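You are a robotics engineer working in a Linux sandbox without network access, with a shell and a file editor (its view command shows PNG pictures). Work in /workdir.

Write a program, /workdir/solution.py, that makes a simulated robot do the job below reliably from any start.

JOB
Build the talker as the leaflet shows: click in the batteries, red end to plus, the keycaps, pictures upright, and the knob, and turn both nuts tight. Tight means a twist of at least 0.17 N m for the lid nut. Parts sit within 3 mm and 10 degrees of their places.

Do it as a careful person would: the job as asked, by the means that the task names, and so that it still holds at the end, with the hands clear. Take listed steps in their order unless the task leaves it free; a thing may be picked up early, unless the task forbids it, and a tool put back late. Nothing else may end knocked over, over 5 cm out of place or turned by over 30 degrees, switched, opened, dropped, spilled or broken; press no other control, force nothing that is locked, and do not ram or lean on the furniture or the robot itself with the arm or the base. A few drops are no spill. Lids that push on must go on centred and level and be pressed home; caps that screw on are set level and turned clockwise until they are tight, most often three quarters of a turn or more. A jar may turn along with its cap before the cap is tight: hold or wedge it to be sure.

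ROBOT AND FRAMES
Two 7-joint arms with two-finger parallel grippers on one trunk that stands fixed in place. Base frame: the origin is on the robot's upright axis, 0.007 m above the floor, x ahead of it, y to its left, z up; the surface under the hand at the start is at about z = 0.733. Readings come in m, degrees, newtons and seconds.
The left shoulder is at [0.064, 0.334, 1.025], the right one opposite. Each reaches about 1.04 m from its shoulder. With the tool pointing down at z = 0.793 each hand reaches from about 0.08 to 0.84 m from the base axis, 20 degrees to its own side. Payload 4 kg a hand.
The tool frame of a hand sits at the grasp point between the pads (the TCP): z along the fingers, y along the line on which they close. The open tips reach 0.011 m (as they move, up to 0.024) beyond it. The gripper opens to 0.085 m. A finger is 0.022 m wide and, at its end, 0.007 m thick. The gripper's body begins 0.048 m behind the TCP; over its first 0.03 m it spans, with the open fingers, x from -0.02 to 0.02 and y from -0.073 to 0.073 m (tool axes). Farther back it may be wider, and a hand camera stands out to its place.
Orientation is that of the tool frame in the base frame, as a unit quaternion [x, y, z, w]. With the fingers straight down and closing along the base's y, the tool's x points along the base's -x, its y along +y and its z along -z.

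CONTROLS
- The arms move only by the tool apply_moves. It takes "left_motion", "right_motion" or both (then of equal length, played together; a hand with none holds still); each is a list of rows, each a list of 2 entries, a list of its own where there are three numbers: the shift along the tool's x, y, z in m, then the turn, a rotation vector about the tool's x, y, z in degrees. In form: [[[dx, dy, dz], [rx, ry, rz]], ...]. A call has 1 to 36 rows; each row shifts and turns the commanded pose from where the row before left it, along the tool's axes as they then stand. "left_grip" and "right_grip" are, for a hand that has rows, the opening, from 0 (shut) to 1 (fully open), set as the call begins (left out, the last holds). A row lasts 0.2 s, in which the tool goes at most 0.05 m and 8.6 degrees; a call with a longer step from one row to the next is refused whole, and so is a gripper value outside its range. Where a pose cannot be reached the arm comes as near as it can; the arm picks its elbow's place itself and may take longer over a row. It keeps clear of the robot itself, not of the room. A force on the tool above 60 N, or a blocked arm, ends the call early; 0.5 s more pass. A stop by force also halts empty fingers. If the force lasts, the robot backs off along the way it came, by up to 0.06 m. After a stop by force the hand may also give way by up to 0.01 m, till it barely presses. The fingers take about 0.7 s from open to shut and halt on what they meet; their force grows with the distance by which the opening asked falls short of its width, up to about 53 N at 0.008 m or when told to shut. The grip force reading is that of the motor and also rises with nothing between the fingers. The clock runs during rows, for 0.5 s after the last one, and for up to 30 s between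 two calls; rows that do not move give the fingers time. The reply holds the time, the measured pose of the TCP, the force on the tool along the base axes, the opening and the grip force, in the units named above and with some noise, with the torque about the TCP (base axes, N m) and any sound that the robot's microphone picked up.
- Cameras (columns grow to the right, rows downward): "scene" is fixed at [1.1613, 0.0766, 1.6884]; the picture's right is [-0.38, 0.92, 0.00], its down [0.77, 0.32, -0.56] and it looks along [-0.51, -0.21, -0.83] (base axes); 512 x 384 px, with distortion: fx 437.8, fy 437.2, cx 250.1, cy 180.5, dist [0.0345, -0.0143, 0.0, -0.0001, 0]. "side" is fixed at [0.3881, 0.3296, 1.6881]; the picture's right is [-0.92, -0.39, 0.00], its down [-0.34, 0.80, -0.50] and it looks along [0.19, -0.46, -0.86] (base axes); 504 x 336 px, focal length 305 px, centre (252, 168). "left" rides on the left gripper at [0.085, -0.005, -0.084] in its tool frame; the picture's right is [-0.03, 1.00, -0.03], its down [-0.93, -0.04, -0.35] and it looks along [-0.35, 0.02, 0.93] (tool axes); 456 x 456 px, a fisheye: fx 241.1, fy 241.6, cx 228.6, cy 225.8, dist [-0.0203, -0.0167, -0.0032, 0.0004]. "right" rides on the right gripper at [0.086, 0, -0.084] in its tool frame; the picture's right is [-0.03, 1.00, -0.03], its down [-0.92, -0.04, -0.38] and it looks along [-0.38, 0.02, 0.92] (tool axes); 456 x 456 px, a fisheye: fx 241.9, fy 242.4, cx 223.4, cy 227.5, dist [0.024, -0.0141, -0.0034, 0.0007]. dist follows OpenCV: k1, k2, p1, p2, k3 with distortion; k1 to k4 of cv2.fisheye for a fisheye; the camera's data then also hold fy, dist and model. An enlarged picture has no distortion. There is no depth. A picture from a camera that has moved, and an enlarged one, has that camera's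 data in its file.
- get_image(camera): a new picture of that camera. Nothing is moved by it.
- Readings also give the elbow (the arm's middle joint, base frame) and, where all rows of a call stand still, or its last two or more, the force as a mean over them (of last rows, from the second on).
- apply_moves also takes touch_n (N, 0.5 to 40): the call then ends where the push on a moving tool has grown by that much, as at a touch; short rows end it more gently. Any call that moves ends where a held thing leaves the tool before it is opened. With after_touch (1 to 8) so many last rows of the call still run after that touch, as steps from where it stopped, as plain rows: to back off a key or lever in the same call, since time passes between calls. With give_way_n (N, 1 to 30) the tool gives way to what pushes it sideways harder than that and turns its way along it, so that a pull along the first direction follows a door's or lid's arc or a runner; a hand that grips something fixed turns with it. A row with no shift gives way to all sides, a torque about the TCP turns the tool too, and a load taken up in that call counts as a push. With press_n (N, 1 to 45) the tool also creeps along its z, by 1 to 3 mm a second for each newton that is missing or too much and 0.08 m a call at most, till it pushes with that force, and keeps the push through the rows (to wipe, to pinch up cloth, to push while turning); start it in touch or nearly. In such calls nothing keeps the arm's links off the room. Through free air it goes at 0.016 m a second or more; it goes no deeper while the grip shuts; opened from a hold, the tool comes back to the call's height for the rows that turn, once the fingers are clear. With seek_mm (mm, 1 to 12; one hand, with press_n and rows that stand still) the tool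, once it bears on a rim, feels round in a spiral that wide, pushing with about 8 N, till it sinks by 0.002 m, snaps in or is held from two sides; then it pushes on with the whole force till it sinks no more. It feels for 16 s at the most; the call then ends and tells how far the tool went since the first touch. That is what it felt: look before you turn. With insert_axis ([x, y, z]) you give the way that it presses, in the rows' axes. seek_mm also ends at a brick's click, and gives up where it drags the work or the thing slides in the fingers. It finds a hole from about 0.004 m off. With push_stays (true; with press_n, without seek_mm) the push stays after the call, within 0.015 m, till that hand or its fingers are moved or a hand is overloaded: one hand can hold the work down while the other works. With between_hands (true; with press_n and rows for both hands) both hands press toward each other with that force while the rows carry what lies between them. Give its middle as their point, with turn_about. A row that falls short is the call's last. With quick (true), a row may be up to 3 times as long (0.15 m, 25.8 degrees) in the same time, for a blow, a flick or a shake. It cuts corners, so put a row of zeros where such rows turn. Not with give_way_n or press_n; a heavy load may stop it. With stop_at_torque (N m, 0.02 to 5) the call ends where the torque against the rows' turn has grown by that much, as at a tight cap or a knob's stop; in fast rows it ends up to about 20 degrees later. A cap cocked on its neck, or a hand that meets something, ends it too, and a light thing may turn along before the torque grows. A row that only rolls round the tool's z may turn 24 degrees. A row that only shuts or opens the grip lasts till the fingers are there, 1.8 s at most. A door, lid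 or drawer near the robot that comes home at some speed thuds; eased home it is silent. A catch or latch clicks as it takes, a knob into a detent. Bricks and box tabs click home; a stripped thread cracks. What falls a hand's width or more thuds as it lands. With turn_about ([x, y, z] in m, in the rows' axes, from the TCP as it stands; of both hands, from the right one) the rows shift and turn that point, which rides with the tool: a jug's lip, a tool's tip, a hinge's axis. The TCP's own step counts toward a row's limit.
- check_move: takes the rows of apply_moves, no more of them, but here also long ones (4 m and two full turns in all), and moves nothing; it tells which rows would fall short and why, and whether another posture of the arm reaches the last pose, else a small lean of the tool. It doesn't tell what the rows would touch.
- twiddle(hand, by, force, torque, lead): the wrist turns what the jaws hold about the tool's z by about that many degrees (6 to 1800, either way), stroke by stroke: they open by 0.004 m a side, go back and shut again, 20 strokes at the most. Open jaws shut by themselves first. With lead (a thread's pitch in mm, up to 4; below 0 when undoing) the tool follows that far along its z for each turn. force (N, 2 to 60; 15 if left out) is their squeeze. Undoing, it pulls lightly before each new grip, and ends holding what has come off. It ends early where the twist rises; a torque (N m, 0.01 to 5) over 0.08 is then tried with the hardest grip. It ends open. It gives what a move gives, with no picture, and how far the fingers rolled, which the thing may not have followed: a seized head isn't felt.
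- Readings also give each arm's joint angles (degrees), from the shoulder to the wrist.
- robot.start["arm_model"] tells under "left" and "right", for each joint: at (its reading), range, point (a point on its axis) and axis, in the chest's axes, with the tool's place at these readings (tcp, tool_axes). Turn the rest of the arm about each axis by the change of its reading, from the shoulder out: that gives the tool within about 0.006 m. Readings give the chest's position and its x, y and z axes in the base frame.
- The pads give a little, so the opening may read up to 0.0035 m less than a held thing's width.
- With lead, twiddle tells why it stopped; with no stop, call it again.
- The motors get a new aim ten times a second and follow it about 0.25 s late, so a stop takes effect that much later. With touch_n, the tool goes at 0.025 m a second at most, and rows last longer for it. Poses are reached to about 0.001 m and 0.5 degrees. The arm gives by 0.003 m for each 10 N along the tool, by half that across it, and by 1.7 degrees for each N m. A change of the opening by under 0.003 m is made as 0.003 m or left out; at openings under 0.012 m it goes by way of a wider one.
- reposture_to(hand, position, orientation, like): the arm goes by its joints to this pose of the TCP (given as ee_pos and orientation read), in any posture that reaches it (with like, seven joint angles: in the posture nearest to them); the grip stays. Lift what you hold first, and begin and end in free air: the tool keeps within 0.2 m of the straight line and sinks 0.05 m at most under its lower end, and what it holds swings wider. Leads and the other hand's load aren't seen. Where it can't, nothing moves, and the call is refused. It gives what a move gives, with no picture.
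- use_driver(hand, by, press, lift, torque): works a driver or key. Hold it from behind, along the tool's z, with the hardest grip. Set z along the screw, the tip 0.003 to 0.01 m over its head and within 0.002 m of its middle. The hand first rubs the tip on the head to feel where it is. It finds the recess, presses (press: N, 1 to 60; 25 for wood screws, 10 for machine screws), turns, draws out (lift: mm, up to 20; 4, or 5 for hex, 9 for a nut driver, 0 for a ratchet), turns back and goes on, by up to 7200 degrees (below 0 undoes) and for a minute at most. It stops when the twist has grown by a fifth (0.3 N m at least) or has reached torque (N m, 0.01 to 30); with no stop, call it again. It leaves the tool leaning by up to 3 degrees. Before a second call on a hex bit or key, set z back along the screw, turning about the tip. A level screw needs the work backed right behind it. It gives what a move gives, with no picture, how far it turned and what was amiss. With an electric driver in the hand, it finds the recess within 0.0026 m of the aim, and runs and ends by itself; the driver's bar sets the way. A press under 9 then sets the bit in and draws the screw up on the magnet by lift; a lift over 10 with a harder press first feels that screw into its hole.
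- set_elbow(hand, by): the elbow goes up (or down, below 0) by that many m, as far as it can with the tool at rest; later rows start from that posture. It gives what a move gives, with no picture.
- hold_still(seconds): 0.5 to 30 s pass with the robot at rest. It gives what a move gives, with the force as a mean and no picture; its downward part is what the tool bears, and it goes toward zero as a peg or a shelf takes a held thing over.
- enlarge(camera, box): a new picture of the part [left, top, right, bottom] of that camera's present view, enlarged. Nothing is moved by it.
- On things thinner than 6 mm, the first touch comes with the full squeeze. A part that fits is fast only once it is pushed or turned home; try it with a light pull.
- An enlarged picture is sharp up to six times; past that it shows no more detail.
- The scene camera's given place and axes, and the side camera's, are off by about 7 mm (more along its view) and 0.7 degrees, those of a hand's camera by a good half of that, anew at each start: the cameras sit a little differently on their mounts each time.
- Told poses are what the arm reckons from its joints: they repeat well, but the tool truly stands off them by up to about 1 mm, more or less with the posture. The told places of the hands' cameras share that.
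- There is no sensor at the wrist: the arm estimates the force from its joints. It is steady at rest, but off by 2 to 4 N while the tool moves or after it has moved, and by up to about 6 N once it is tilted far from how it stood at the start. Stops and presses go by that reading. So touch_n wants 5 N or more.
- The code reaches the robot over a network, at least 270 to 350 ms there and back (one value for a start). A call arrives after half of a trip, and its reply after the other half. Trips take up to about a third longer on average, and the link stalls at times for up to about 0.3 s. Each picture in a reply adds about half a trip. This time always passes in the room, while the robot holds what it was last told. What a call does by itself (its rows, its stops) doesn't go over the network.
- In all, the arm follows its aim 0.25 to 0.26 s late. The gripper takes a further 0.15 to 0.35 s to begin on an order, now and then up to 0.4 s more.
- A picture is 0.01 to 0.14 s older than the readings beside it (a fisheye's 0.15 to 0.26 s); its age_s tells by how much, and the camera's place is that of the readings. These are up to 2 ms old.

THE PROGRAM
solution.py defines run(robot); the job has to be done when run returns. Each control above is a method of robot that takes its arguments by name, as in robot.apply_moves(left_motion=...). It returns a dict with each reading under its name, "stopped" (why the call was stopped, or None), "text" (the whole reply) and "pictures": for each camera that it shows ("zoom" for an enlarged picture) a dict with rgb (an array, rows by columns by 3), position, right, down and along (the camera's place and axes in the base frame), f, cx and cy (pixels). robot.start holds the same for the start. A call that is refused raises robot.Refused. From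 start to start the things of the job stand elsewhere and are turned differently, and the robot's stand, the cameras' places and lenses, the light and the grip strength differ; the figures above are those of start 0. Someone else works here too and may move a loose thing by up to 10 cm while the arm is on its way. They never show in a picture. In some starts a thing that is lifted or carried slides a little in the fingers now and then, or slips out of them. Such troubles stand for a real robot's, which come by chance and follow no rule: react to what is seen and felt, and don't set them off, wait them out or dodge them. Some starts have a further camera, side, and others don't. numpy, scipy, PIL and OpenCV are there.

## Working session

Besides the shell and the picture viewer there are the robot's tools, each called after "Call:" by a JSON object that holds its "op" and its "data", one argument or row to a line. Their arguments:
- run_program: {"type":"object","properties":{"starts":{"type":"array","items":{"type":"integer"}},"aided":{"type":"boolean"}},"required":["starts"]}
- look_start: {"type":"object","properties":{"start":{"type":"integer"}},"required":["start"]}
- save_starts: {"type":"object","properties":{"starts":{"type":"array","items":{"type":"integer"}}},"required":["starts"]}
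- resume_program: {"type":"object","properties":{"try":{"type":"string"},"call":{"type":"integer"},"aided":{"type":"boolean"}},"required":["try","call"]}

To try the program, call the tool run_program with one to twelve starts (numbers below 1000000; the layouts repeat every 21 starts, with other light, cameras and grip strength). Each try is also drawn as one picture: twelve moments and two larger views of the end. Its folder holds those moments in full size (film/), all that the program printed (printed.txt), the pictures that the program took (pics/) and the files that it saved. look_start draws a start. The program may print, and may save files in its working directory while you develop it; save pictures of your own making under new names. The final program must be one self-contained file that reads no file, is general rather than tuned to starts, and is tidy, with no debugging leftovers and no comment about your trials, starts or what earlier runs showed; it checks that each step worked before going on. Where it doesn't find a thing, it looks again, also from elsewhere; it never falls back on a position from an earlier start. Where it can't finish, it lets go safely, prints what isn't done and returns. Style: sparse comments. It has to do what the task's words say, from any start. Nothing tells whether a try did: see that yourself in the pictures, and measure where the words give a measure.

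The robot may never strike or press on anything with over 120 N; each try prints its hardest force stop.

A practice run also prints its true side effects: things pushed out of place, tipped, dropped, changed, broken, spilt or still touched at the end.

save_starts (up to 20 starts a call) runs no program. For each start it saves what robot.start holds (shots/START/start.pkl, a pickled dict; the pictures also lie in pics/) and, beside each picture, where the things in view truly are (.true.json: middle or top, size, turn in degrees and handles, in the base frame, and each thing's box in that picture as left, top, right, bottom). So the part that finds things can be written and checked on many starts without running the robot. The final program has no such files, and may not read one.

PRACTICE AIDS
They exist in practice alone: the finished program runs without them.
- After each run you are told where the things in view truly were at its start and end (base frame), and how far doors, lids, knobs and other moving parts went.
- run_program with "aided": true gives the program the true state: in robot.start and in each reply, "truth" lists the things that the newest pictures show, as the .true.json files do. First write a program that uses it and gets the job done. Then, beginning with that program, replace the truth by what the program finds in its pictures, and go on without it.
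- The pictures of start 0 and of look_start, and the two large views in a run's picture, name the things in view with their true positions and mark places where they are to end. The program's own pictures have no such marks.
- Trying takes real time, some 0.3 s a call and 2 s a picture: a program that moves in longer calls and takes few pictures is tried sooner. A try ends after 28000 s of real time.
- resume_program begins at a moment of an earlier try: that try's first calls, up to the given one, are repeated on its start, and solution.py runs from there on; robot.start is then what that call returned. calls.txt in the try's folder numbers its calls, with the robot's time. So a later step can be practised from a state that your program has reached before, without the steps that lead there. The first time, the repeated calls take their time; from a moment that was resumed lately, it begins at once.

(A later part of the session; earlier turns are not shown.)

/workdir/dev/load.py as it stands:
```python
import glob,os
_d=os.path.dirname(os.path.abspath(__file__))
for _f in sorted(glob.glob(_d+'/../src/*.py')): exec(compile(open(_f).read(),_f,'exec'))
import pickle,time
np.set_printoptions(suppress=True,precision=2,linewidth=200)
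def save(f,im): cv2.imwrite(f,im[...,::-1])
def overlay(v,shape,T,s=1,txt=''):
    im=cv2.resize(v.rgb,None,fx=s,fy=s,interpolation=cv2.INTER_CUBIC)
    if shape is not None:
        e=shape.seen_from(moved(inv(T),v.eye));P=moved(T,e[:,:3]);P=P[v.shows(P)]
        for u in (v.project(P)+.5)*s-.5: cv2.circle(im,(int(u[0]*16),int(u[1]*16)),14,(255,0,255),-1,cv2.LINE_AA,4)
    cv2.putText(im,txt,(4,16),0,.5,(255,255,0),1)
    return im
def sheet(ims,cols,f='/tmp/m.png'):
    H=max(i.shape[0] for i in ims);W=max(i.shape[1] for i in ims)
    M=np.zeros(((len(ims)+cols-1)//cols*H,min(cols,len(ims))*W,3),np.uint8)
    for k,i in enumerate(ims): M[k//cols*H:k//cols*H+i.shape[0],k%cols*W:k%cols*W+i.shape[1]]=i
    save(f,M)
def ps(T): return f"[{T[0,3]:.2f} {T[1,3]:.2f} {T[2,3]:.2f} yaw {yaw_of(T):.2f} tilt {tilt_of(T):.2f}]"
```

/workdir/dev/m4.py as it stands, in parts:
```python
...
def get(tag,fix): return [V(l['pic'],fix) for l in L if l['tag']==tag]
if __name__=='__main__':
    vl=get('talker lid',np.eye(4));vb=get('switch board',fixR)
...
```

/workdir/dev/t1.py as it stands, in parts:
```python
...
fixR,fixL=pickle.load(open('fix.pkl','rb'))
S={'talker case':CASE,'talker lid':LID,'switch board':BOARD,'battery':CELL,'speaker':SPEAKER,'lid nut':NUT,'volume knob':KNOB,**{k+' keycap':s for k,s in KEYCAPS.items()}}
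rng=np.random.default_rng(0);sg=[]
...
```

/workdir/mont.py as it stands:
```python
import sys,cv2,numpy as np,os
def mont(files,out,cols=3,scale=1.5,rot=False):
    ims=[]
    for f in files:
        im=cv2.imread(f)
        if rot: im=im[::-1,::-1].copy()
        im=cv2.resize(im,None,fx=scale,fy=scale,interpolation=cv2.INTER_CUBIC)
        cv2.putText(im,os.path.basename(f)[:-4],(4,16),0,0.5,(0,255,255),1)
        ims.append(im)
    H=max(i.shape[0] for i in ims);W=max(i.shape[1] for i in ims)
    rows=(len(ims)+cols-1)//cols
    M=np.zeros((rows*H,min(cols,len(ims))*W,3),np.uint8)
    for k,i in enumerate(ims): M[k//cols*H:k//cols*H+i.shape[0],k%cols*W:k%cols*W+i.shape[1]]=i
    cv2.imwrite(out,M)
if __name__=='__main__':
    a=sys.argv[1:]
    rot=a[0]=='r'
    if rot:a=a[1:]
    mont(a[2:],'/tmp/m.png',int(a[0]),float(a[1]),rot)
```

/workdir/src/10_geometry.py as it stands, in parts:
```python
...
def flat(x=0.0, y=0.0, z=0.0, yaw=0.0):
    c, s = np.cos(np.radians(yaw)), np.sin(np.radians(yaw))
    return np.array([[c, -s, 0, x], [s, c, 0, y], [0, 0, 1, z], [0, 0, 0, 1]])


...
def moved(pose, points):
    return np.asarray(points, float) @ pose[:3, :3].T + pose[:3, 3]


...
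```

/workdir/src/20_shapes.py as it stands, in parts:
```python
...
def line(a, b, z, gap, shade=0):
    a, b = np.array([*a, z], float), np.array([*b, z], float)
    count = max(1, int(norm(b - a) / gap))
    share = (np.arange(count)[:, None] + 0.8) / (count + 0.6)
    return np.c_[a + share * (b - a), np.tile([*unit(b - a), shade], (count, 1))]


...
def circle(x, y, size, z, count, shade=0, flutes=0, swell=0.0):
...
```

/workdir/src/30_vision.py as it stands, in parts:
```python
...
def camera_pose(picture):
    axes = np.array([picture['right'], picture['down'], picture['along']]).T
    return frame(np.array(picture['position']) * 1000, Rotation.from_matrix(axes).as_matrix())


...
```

View /tmp/m.png

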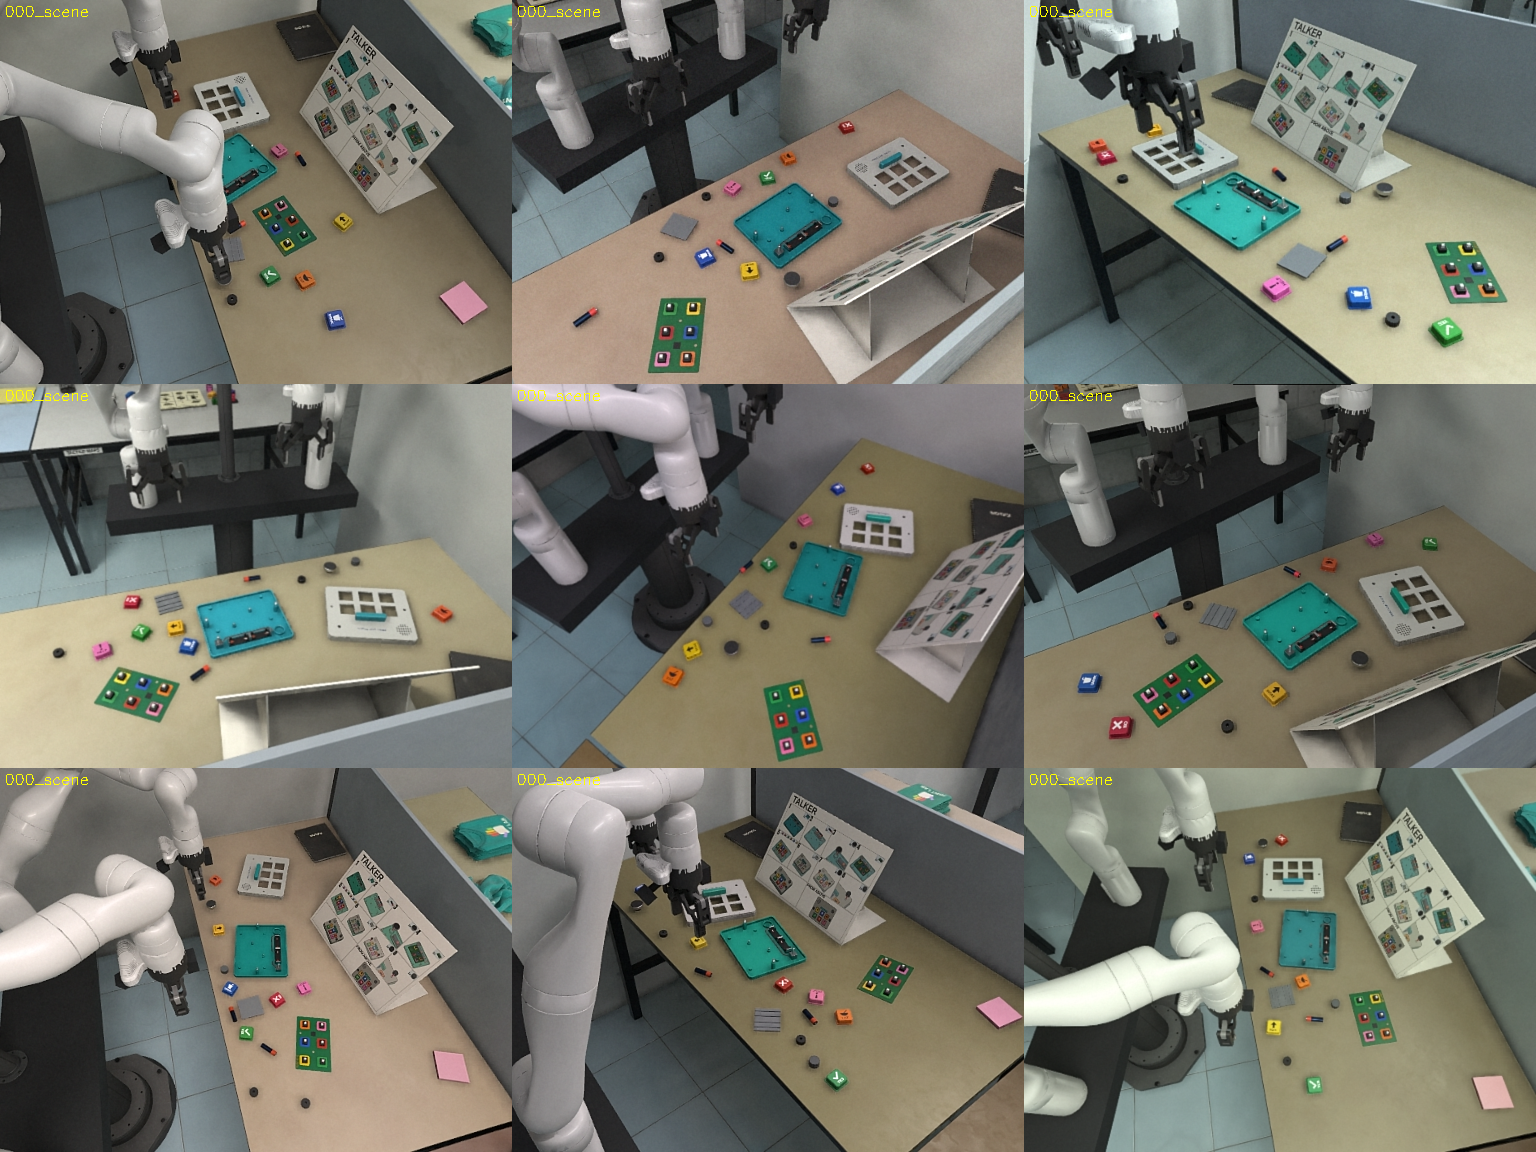

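```bash
cd /workdir && cat > dev/maps.py <<'E'
from load import *
import json
def things(s):
    th={}
    for f in glob.glob(f'/workdir/shots/{s}/pics/*.true.json'):
        for t in json.load(open(f))['things']:
            th[(t['name'],tuple(t['centre']))]=t
    return list(th.values())
if __name__=='__main__':
  ims=[]
  k=0.32
  def P(x,y): return (int((800-y)*k),int((1100-x)*k))
  for s in range(21):
    th=things(s)
    if not th: continue
    im=np.full((int(780*k),int(1600*k),3),255,np.uint8)
    for y in(330,-330):
        cv2.circle(im,P(60,y),int(715*k),(0,160,0),1);cv2.circle(im,P(60,y),int(860*k),(200,200,0),1)
    o=''
    for t in th:
        T=flat(t['centre'][0]*1e3,t['centre'][1]*1e3,0,t['yaw']);w,d=np.array(t['size'][:2])*500
        pts=moved(T,[(-w,-d,0),(w,-d,0),(w,d,0),(-w,d,0)])
        col={'talker case':(0,160,160),'talker lid':(130,130,130),'switch board':(0,120,0),'battery rest':(255,0,255),'battery':(255,0,0)}.get(t['name'],(0,0,255) if 'keycap' in t['name'] else (0,0,0))
        cv2.polylines(im,[np.array([P(*p[:2]) for p in pts])],True,col,1,cv2.LINE_AA)
        if t['name']=='talker case':
            for q in STUDS+SLOTS+[RING,SHAFT]:
                p=moved(T,[(*q,0)])[0];cv2.circle(im,P(*p[:2]),2,(0,0,0),-1)
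                o+='%4.0f/%4.0f '%(np.hypot(p[0]-60,p[1]-330),np.hypot(p[0]-60,p[1]+330))
    print(s,o,' far:',[(t['name'][:9],int(min(np.hypot(t['centre'][0]*1e3-60,abs(t['centre'][1]*1e3)-330),9999))) for t in th if np.hypot(t['centre'][0]*1e3-60,abs(t['centre'][1]*1e3)-330)>710])
    cv2.putText(im,str(s),(4,16),0,.6,(0,0,0),1);im[-1]=0;im[:,-1]=0
    ims.append(im)
  sheet(ims,3)
E
cd dev && python3 maps.py
```

```text
0  768/ 674  840/ 579  855/ 695  875/ 669  839/ 722  896/ 649   far: [('speaker', 764), ('switch bo', 779), ('talker li', 752)]
1  748/ 784  613/ 601  745/ 705  708/ 650  782/ 757  676/ 600   far: [('talker li', 710), ('battery', 856), ('more keyc', 815), ('help keyc', 825)]
4  717/ 724  834/ 677  812/ 769  845/ 756  784/ 784  877/ 748   far: [('switch bo', 817), ('talker li', 710), ('battery', 804), ('drink key', 719), ('eat keyca', 748)]
5  656/ 758  767/ 698  751/ 797  782/ 781  725/ 816  812/ 769   far: [('talker ca', 717), ('switch bo', 752), ('talker li', 711), ('battery', 742)]
6  714/ 678  819/ 611  808/ 714  837/ 695  783/ 734  866/ 683   far: [('speaker', 817), ('talker li', 785), ('more keyc', 723), ('lid nut', 722)]
8  722/ 792  774/ 680  803/ 804  818/ 773  793/ 836  834/ 748   far: [('talker ca', 741), ('switch bo', 868)]
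9  637/ 862  673/ 736  713/ 866  723/ 831  708/ 901  735/ 801   far: [('switch bo', 852), ('volume kn', 761)]
10  648/ 815  749/ 751  741/ 853  769/ 835  717/ 872  797/ 822   far: [('speaker', 727), ('switch bo', 711), ('talker li', 713), ('drink key', 845)]
11  706/ 727  806/ 657  799/ 762  827/ 742  776/ 783  854/ 728   far: [('speaker', 803), ('switch bo', 714), ('talker li', 807)]
12  689/ 748  753/ 638  774/ 761  791/ 731  761/ 792  811/ 706   far: [('switch bo', 864), ('battery', 735), ('lid nut', 713)]
13  813/ 671  878/ 575  898/ 692  916/ 666  884/ 719  935/ 645   far: [('talker li', 758), ('battery', 742), ('lid nut', 711)]
14  763/ 690  858/ 620  855/ 724  882/ 705  833/ 745  908/ 692   far: [('switch bo', 793), ('more keyc', 728), ('lid nut', 750)]
15  679/ 830  492/ 713  622/ 733  567/ 695  673/ 770  518/ 663   far: [('switch bo', 761), ('battery', 773), ('eat keyca', 763), ('lid nut', 781)]
16  732/ 643  865/ 616  829/ 696  866/ 689  796/ 707  902/ 686   far: [('switch bo', 814), ('talker li', 763), ('drink key', 764), ('lid nut', 713)]
17  621/ 856  726/ 802  714/ 899  743/ 884  690/ 916  772/ 873   far: [('speaker', 845), ('switch bo', 834), ('lid nut', 795)]
18  823/ 718  864/ 603  902/ 728  913/ 697  894/ 760  927/ 671   far: [('speaker', 744), ('switch bo', 779), ('talker li', 751)]
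19  861/ 853  689/ 685  828/ 763  779/ 712  875/ 812  735/ 665   far: [('talker ca', 762), ('switch bo', 793)]
20  898/ 847  718/ 689  856/ 755  804/ 706  905/ 802  757/ 662   far: [('talker ca', 760), ('switch bo', 750), ('talker li', 710)]
```

View /tmp/m.png

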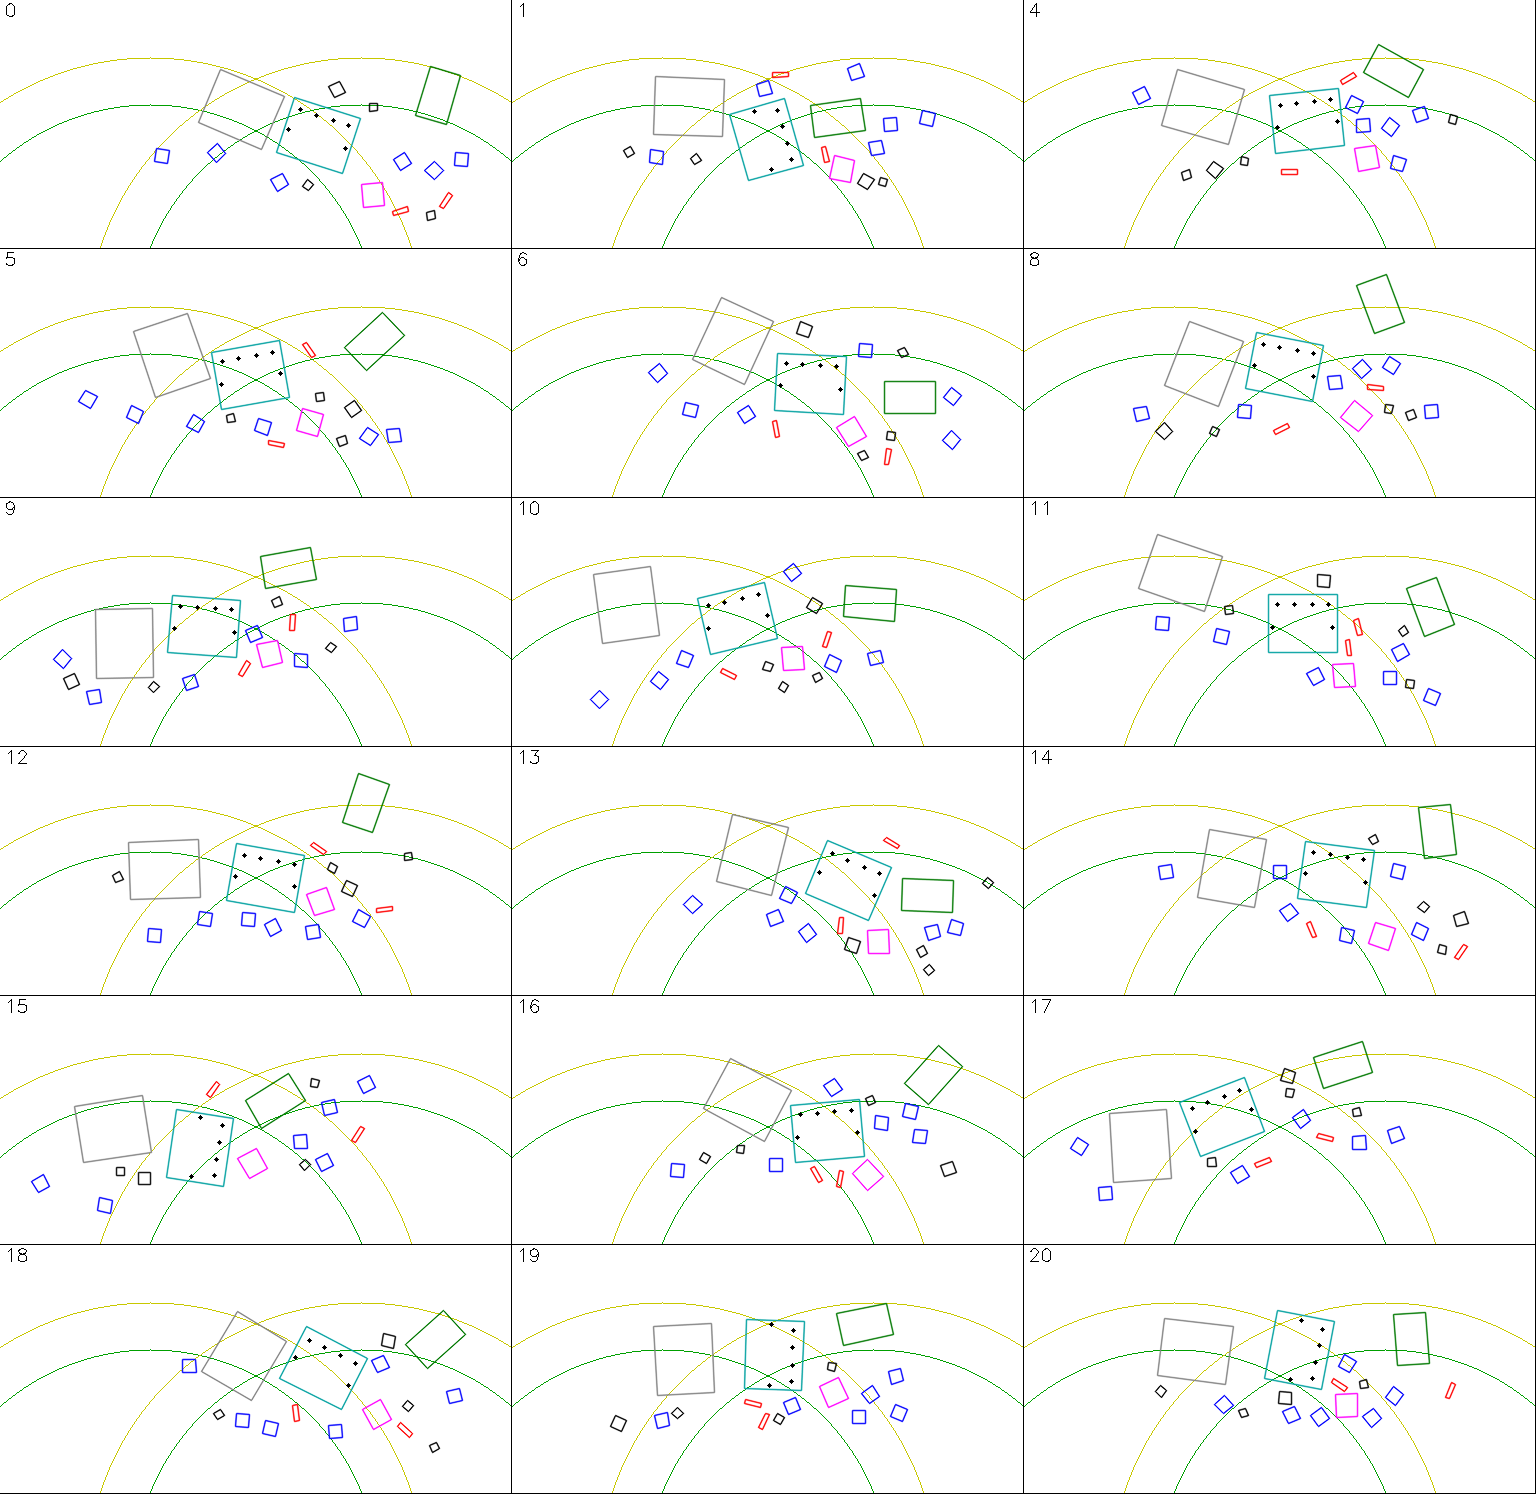

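```bash
cd /workdir && cat runs/009_start0/pics/$(ls runs/009_start0/pics | grep json | sed -n 8p); echo; cat start0/pics/000_left.json; echo; ls runs/009_start0/pics | head; tail -5 runs/009_start0/calls.txt | cut -c1-300; python3 - <<'E'
import pickle
d=pickle.load(open('/workdir/shots/0/start.pkl','rb'))
print(d.keys()); print(d['arm_model']['right'])
for s in range(24):
    d=pickle.load(open(f'/workdir/shots/{s}/start.pkl','rb'))
    print(s,d['left_ee_pos'],d['right_ee_pos'],d['chest position'],list(d['pictures']),d['pictures']['left']['rgb'].shape,d['pictures']['left'].get('model'),d['pictures']['right'].get('model'),d['pictures']['scene']['rgb'].shape,d['pictures']['scene'].get('model'))
E
```

```text
{"position": [0.6861, -0.2006, 1.0836], "right": [-0.0358, -0.9987, 0.036], "down": [-0.9224, 0.0469, 0.3834], "along": [-0.3846, -0.0194, -0.9229], "f": 486.3, "cx": 230.5, "cy": -47.6, "age_s": 0.159}
{"position": [0.2899, 0.0315, 1.1153], "right": [0.0349, 0.9988, 0.0351], "down": [0.9346, -0.045, 0.3529], "along": [0.354, 0.0206, -0.935], "f": 241.1, "cx": 228.6, "cy": 225.8, "fy": 241.6, "dist": [-0.0203, -0.0167, -0.0032, 0.0004], "model": "fisheye", "age_s": 0.247}
000_left.json
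000_left.png
000_right.json
000_right.png
000_scene.json
000_scene.png
000_side.json
000_side.png
006_zoom.json
006_zoom.png
84 139.5 s enlarge
85 142.3 s apply_moves
86 142.6 s enlarge
87 146.4 s apply_moves
88 146.7 s enlarge
dict_keys(['stopped', 'text', 'time_s', 'left_ee_pos', 'left_orientation', 'left_ft_force', 'left_wrist_torque', 'left_width', 'left_finger_force', 'left_joint angles', 'left_elbow', 'right_ee_pos', 'right_orientation', 'right_ft_force', 'right_wrist_torque', 'right_width', 'right_finger_force', 'right_joint angles', 'right_elbow', 'chest position', 'chest axes', 'pictures', 'arm_model'])
{'at': [27.99, 26.38, 65.26, 80.95, -23.91, 87.56, -144.16], 'range': [[-175.0, 175.0], [-126.0, 126.0], [-175.0, 175.0], [2.0, 145.0], [-175.0, 175.0], [-117.0, 117.0], [-175.0, 175.0]], 'point': [[0.06, -0.33, -0.1284], [0.0625, -0.3347, 0.0], [0.1481, -0.2965, 0.1885], [0.234, -0.2478, 0.3744], [0.406, -0.3651, 0.3629], [0.4919, -0.4269, 0.3583], [0.4921, -0.4266, 0.1909]], 'axis': [[0.0, 0.0, 1.0], [-0.4693, 0.883, 0.0], [-0.3924, -0.2086, -0.8958], [0.522, 0.7514, -0.4036], [-0.8096, 0.5854, 0.0428], [0.586, 0.8103, 0.0014], [-0.0006, -0.0012, 1.0]], 'slides': [False, False, False, False, False, False, False], 'tcp': [0.4922, -0.4264, 0.0488], 'tool_axes': [[-1.0, 0.0005, -0.0006], [0.0005, 1.0, 0.0012], [0.0006, 0.0012, -1.0]]}
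0 [0.3743, 0.0365, 1.0314] [0.492, -0.4266, 1.0736] [0.0001, -0.0002, 1.0246] ['scene', 'right', 'left', 'side'] (456, 456, 3) fisheye fisheye (384, 512, 3) radial
1 [0.5392, 0.0715, 1.0405] [0.4965, -0.3831, 1.0321] [-0.0, -0.0001, 1.0249] ['scene', 'right', 'left', 'side'] (456, 456, 3) fisheye fisheye (384, 512, 3) radial
2 [0.5225, 0.1499, 1.0302] [0.4725, -0.2693, 1.028] [-0.0, 0.0, 1.0248] ['scene', 'right', 'left', 'side'] (456, 456, 3) fisheye fisheye (384, 512, 3) radial
3 [0.4865, 0.2417, 1.0427] [0.4464, -0.111, 1.0437] [-0.0001, -0.0001, 1.025] ['scene', 'right', 'left', 'side'] (456, 456, 3) fisheye fisheye (384, 512, 3) radial
4 [0.4394, 0.1359, 1.0518] [0.4827, -0.2506, 0.998] [0.0, -0.0, 1.0248] ['scene', 'right', 'left', 'side'] (456, 456, 3) fisheye fisheye (384, 512, 3) radial
5 [0.4436, 0.1217, 1.0688] [0.4974, -0.2196, 1.0018] [-0.0001, -0.0002, 1.0245] ['scene', 'right', 'left', 'side'] (456, 456, 3) fisheye fisheye (384, 512, 3) radial
6 [0.5094, 0.1887, 0.9749] [0.4694, -0.2754, 1.0693] [0.0, -0.0001, 1.0246] ['scene', 'right', 'left', 'side'] (456, 456, 3) fisheye fisheye (384, 512, 3) radial
7 [0.5609, 0.2788, 0.9782] [0.4449, -0.1156, 1.0763] [0.0, -0.0, 1.0247] ['scene', 'right', 'left', 'side'] (456, 456, 3) fisheye fisheye (384, 512, 3) radial
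8 [0.5114, 0.1842, 0.9741] [0.4385, -0.1376, 1.0541] [0.0001, 0.0, 1.0247] ['scene', 'right', 'left', 'side'] (456, 456, 3) fisheye fisheye (384, 512, 3) radial
9 [0.4314, 0.1602, 1.0655] [0.5083, -0.1909, 1.0048] [0.0001, -0.0001, 1.0247] ['scene', 'right', 'left', 'side'] (456, 456, 3) fisheye fisheye (384, 512, 3) radial
10 [0.5026, 0.3746, 1.0456] [0.5262, -0.1335, 1.026] [0.0001, -0.0, 1.0248] ['scene', 'right', 'left', 'side'] (456, 456, 3) fisheye fisheye (384, 512, 3) radial
11 [0.5126, 0.1806, 1.0353] [0.4654, -0.2806, 1.059] [0.0001, 0.0, 1.0248] ['scene', 'right', 'left', 'side'] (456, 456, 3) fisheye fisheye (384, 512, 3) radial
12 [0.5045, 0.2014, 0.9909] [0.5544, -0.2928, 0.9821] [-0.0, 0.0, 1.0248] ['scene', 'right', 'left', 'side'] (456, 456, 3) fisheye fisheye (384, 512, 3) radial
13 [0.3734, -0.0452, 1.0133] [0.4278, -0.4916, 1.0629] [-0.0001, 0.0003, 1.0248] ['scene', 'right', 'left', 'side'] (456, 456, 3) fisheye fisheye (384, 512, 3) radial
14 [0.4385, 0.1374, 1.0549] [0.436, -0.3241, 1.0795] [0.0002, -0.0002, 1.0247] ['scene', 'right', 'left', 'side'] (456, 456, 3) fisheye fisheye (384, 512, 3) radial
15 [0.5002, 0.3973, 1.0344] [0.4517, -0.0876, 1.0488] [-0.0001, -0.0, 1.0245] ['scene', 'right', 'left', 'side'] (456, 456, 3) fisheye fisheye (384, 512, 3) radial
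16 [0.4382, 0.1371, 1.0511] [0.4855, -0.3631, 1.0027] [-0.0, 0.0, 1.0249] ['scene', 'right', 'left', 'side'] (456, 456, 3) fisheye fisheye (384, 512, 3) radial
17 [0.5122, 0.3618, 1.0072] [0.4796, -0.554, 1.0192] [0.0001, 0.0001, 1.0247] ['scene', 'right', 'left', 'side'] (456, 456, 3) fisheye fisheye (384, 512, 3) radial
18 [0.4981, 0.217, 0.9849] [0.5097, -0.1898, 1.0419] [0.0001, -0.0002, 1.0251] ['scene', 'right', 'left', 'side'] (456, 456, 3) fisheye fisheye (384, 512, 3) radial
19 [0.5238, 0.1438, 0.9912] [0.4906, -0.3048, 0.9994] [0.0, 0.0001, 1.0249] ['scene', 'right', 'left', 'side'] (456, 456, 3) fisheye fisheye (384, 512, 3) radial
20 [0.451, 0.0907, 1.0742] [0.5563, -0.2897, 0.9723] [-0.0001, -0.0001, 1.0249] ['scene', 'right', 'left', 'side'] (456, 456, 3) fisheye fisheye (384, 512, 3) radial
21 [0.3739, 0.043, 1.0548] [0.4217, -0.4875, 1.0628] [-0.0, 0.0001, 1.0249] ['scene', 'right', 'left', 'side'] (456, 456, 3) fisheye fisheye (384, 512, 3) radial
22 [0.5334, 0.1027, 1.0161] [0.4642, -0.2835, 1.0329] [-0.0003, -0.0001, 1.0246] ['scene', 'right', 'left', 'side'] (456, 456, 3) fisheye fisheye (384, 512, 3) radial
23 [0.4423, 0.1251, 1.0409] [0.5217, -0.3478, 1.002] [0.0001, -0.0002, 1.0247] ['scene', 'right', 'left', 'side'] (456, 456, 3) fisheye fisheye (384, 512, 3) radial
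```

```bash
cd /workdir && python3 mont.py 4 0.8 shots/{0,1,4,20}/pics/000_{left,right}.png
```

```text
(no output)
```

View /tmp/m.png

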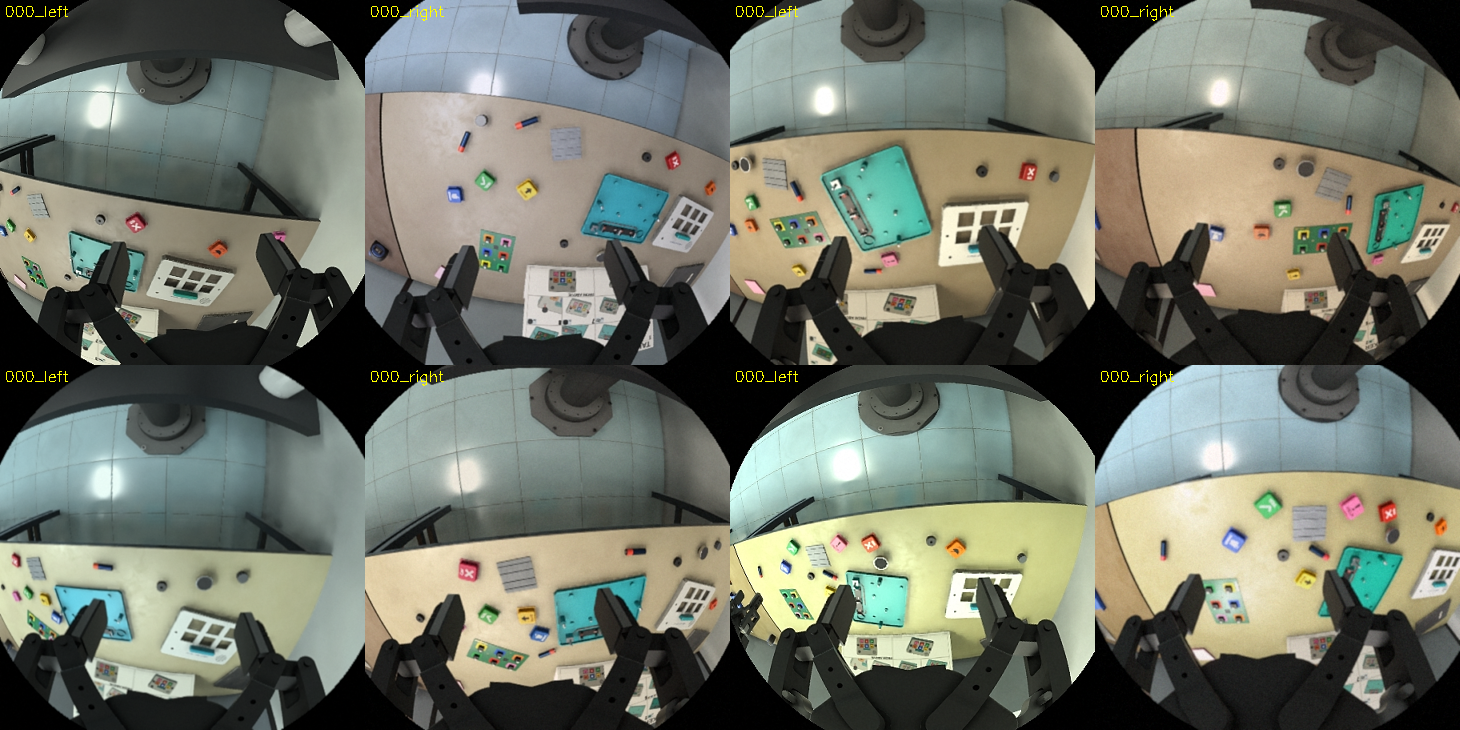

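```bash
cd /workdir/dev && cat > maps2.py <<'E'
from load import *
import sys
def projp(c,P):
    T=camera_pose(c);X=(P-T[:3,3])@T[:3,:3];k=c.get('dist')
    if c.get('model')=='fisheye':
        r=np.hypot(X[...,0],X[...,1])+1e-9;th=np.arctan2(r,X[...,2]);s=th*(1+k[0]*th**2+k[1]*th**4+k[2]*th**6+k[3]*th**8)/r
    else:
        r2=(X[...,0]**2+X[...,1]**2)/X[...,2]**2;s=1/X[...,2]
        if k: s=s*(1+k[0]*r2+k[1]*r2*r2)
    return np.stack([c['cx']+c['f']*s*X[...,0],c['cy']+c.get('fy',c['f'])*s*X[...,1]],-1).astype(np.float32)-.5
k=0.25
v,u=np.mgrid[:int(1100*k),:int(2000*k)]
P=np.dstack([1300-v/k,1000-u/k,0*u+740.])
def Q(x,y): return (int((1000-y)*k),int((1300-x)*k))
ims=[]
for s in range(int(sys.argv[1]),int(sys.argv[2])):
    d=pickle.load(open(f'/workdir/shots/{s}/start.pkl','rb'))['pictures']
    a,b=[cv2.remap(d[n]['rgb'],projp(d[n],P),None,cv2.INTER_LINEAR) for n in('scene','side')]
    im=np.where(b.sum(2,keepdims=True)>0,b,a) if len(sys.argv)>3 else np.where(a.sum(2,keepdims=True)>0,a,b)
    for x in range(200,1300,200): cv2.line(im,Q(x,1000),Q(x,-1000),(255,255,0) if x!=1000 else (255,0,0),1)
    for y in range(-800,1000,200): cv2.line(im,Q(200,y),Q(1300,y),(255,255,0) if y else (255,0,0),1)
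    cv2.putText(im,str(s),(4,16),0,.6,(255,0,255),2);ims.append(im)
sheet(ims,3)
E
python3 maps2.py 0 21 
```

```text
Traceback (most recent call last):
  File "/workdir/dev/maps2.py", line 18, in <module>
    a,b=[cv2.remap(d[n]['rgb'],projp(d[n],P),None,cv2.INTER_LINEAR) for n in('scene','side')]
                               ~~~~~^^^^^^^^
  File "/workdir/dev/maps2.py", line 9, in projp
    if k: s=s*(1+k[0]*r2+k[1]*r2*r2)
       ^
ValueError: The truth value of an array with more than one element is ambiguous. Use a.any() or a.all()
```

View /tmp/m.png

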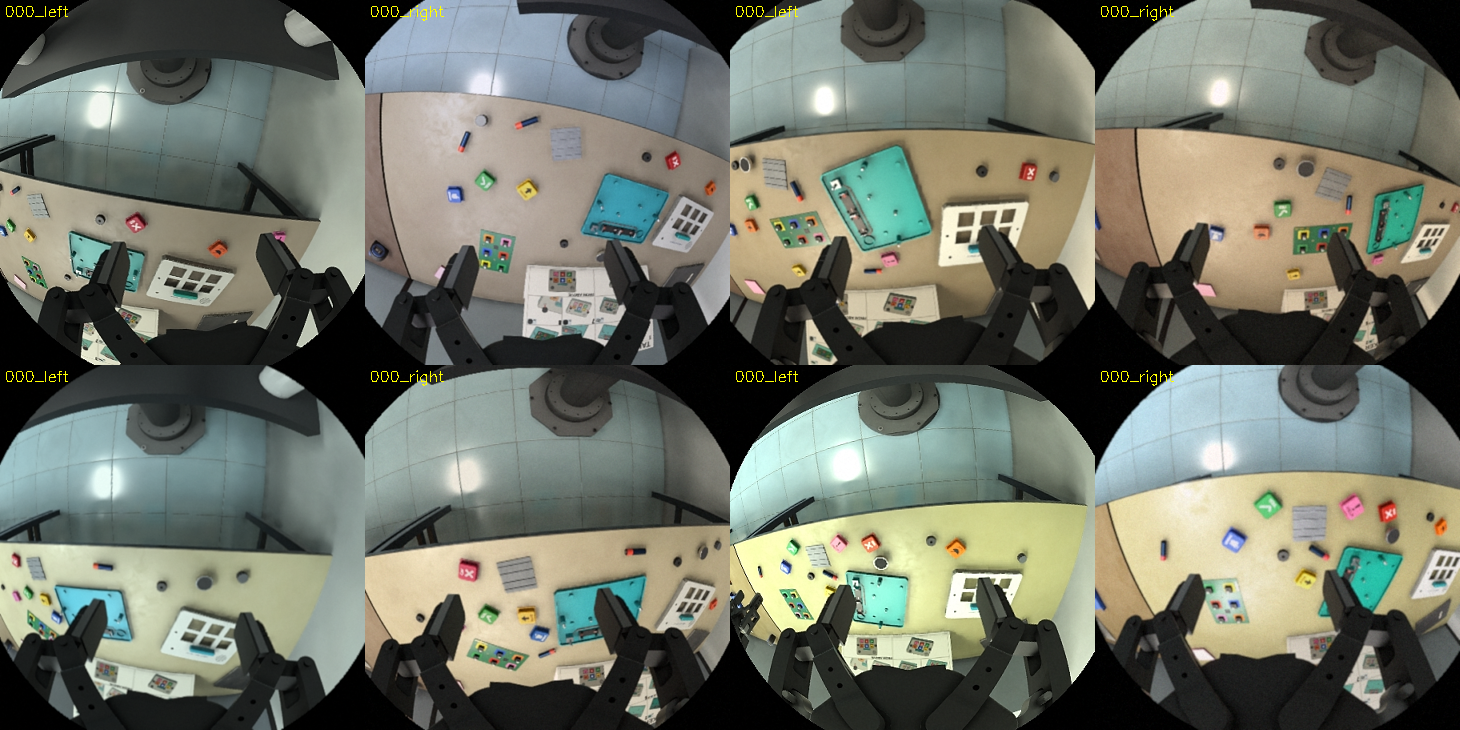

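```bash
cd /workdir/dev && sed -i 's/if k: s=/if k is not None: s=/' maps2.py && python3 maps2.py 0 21 
```

```text
(no output)
```

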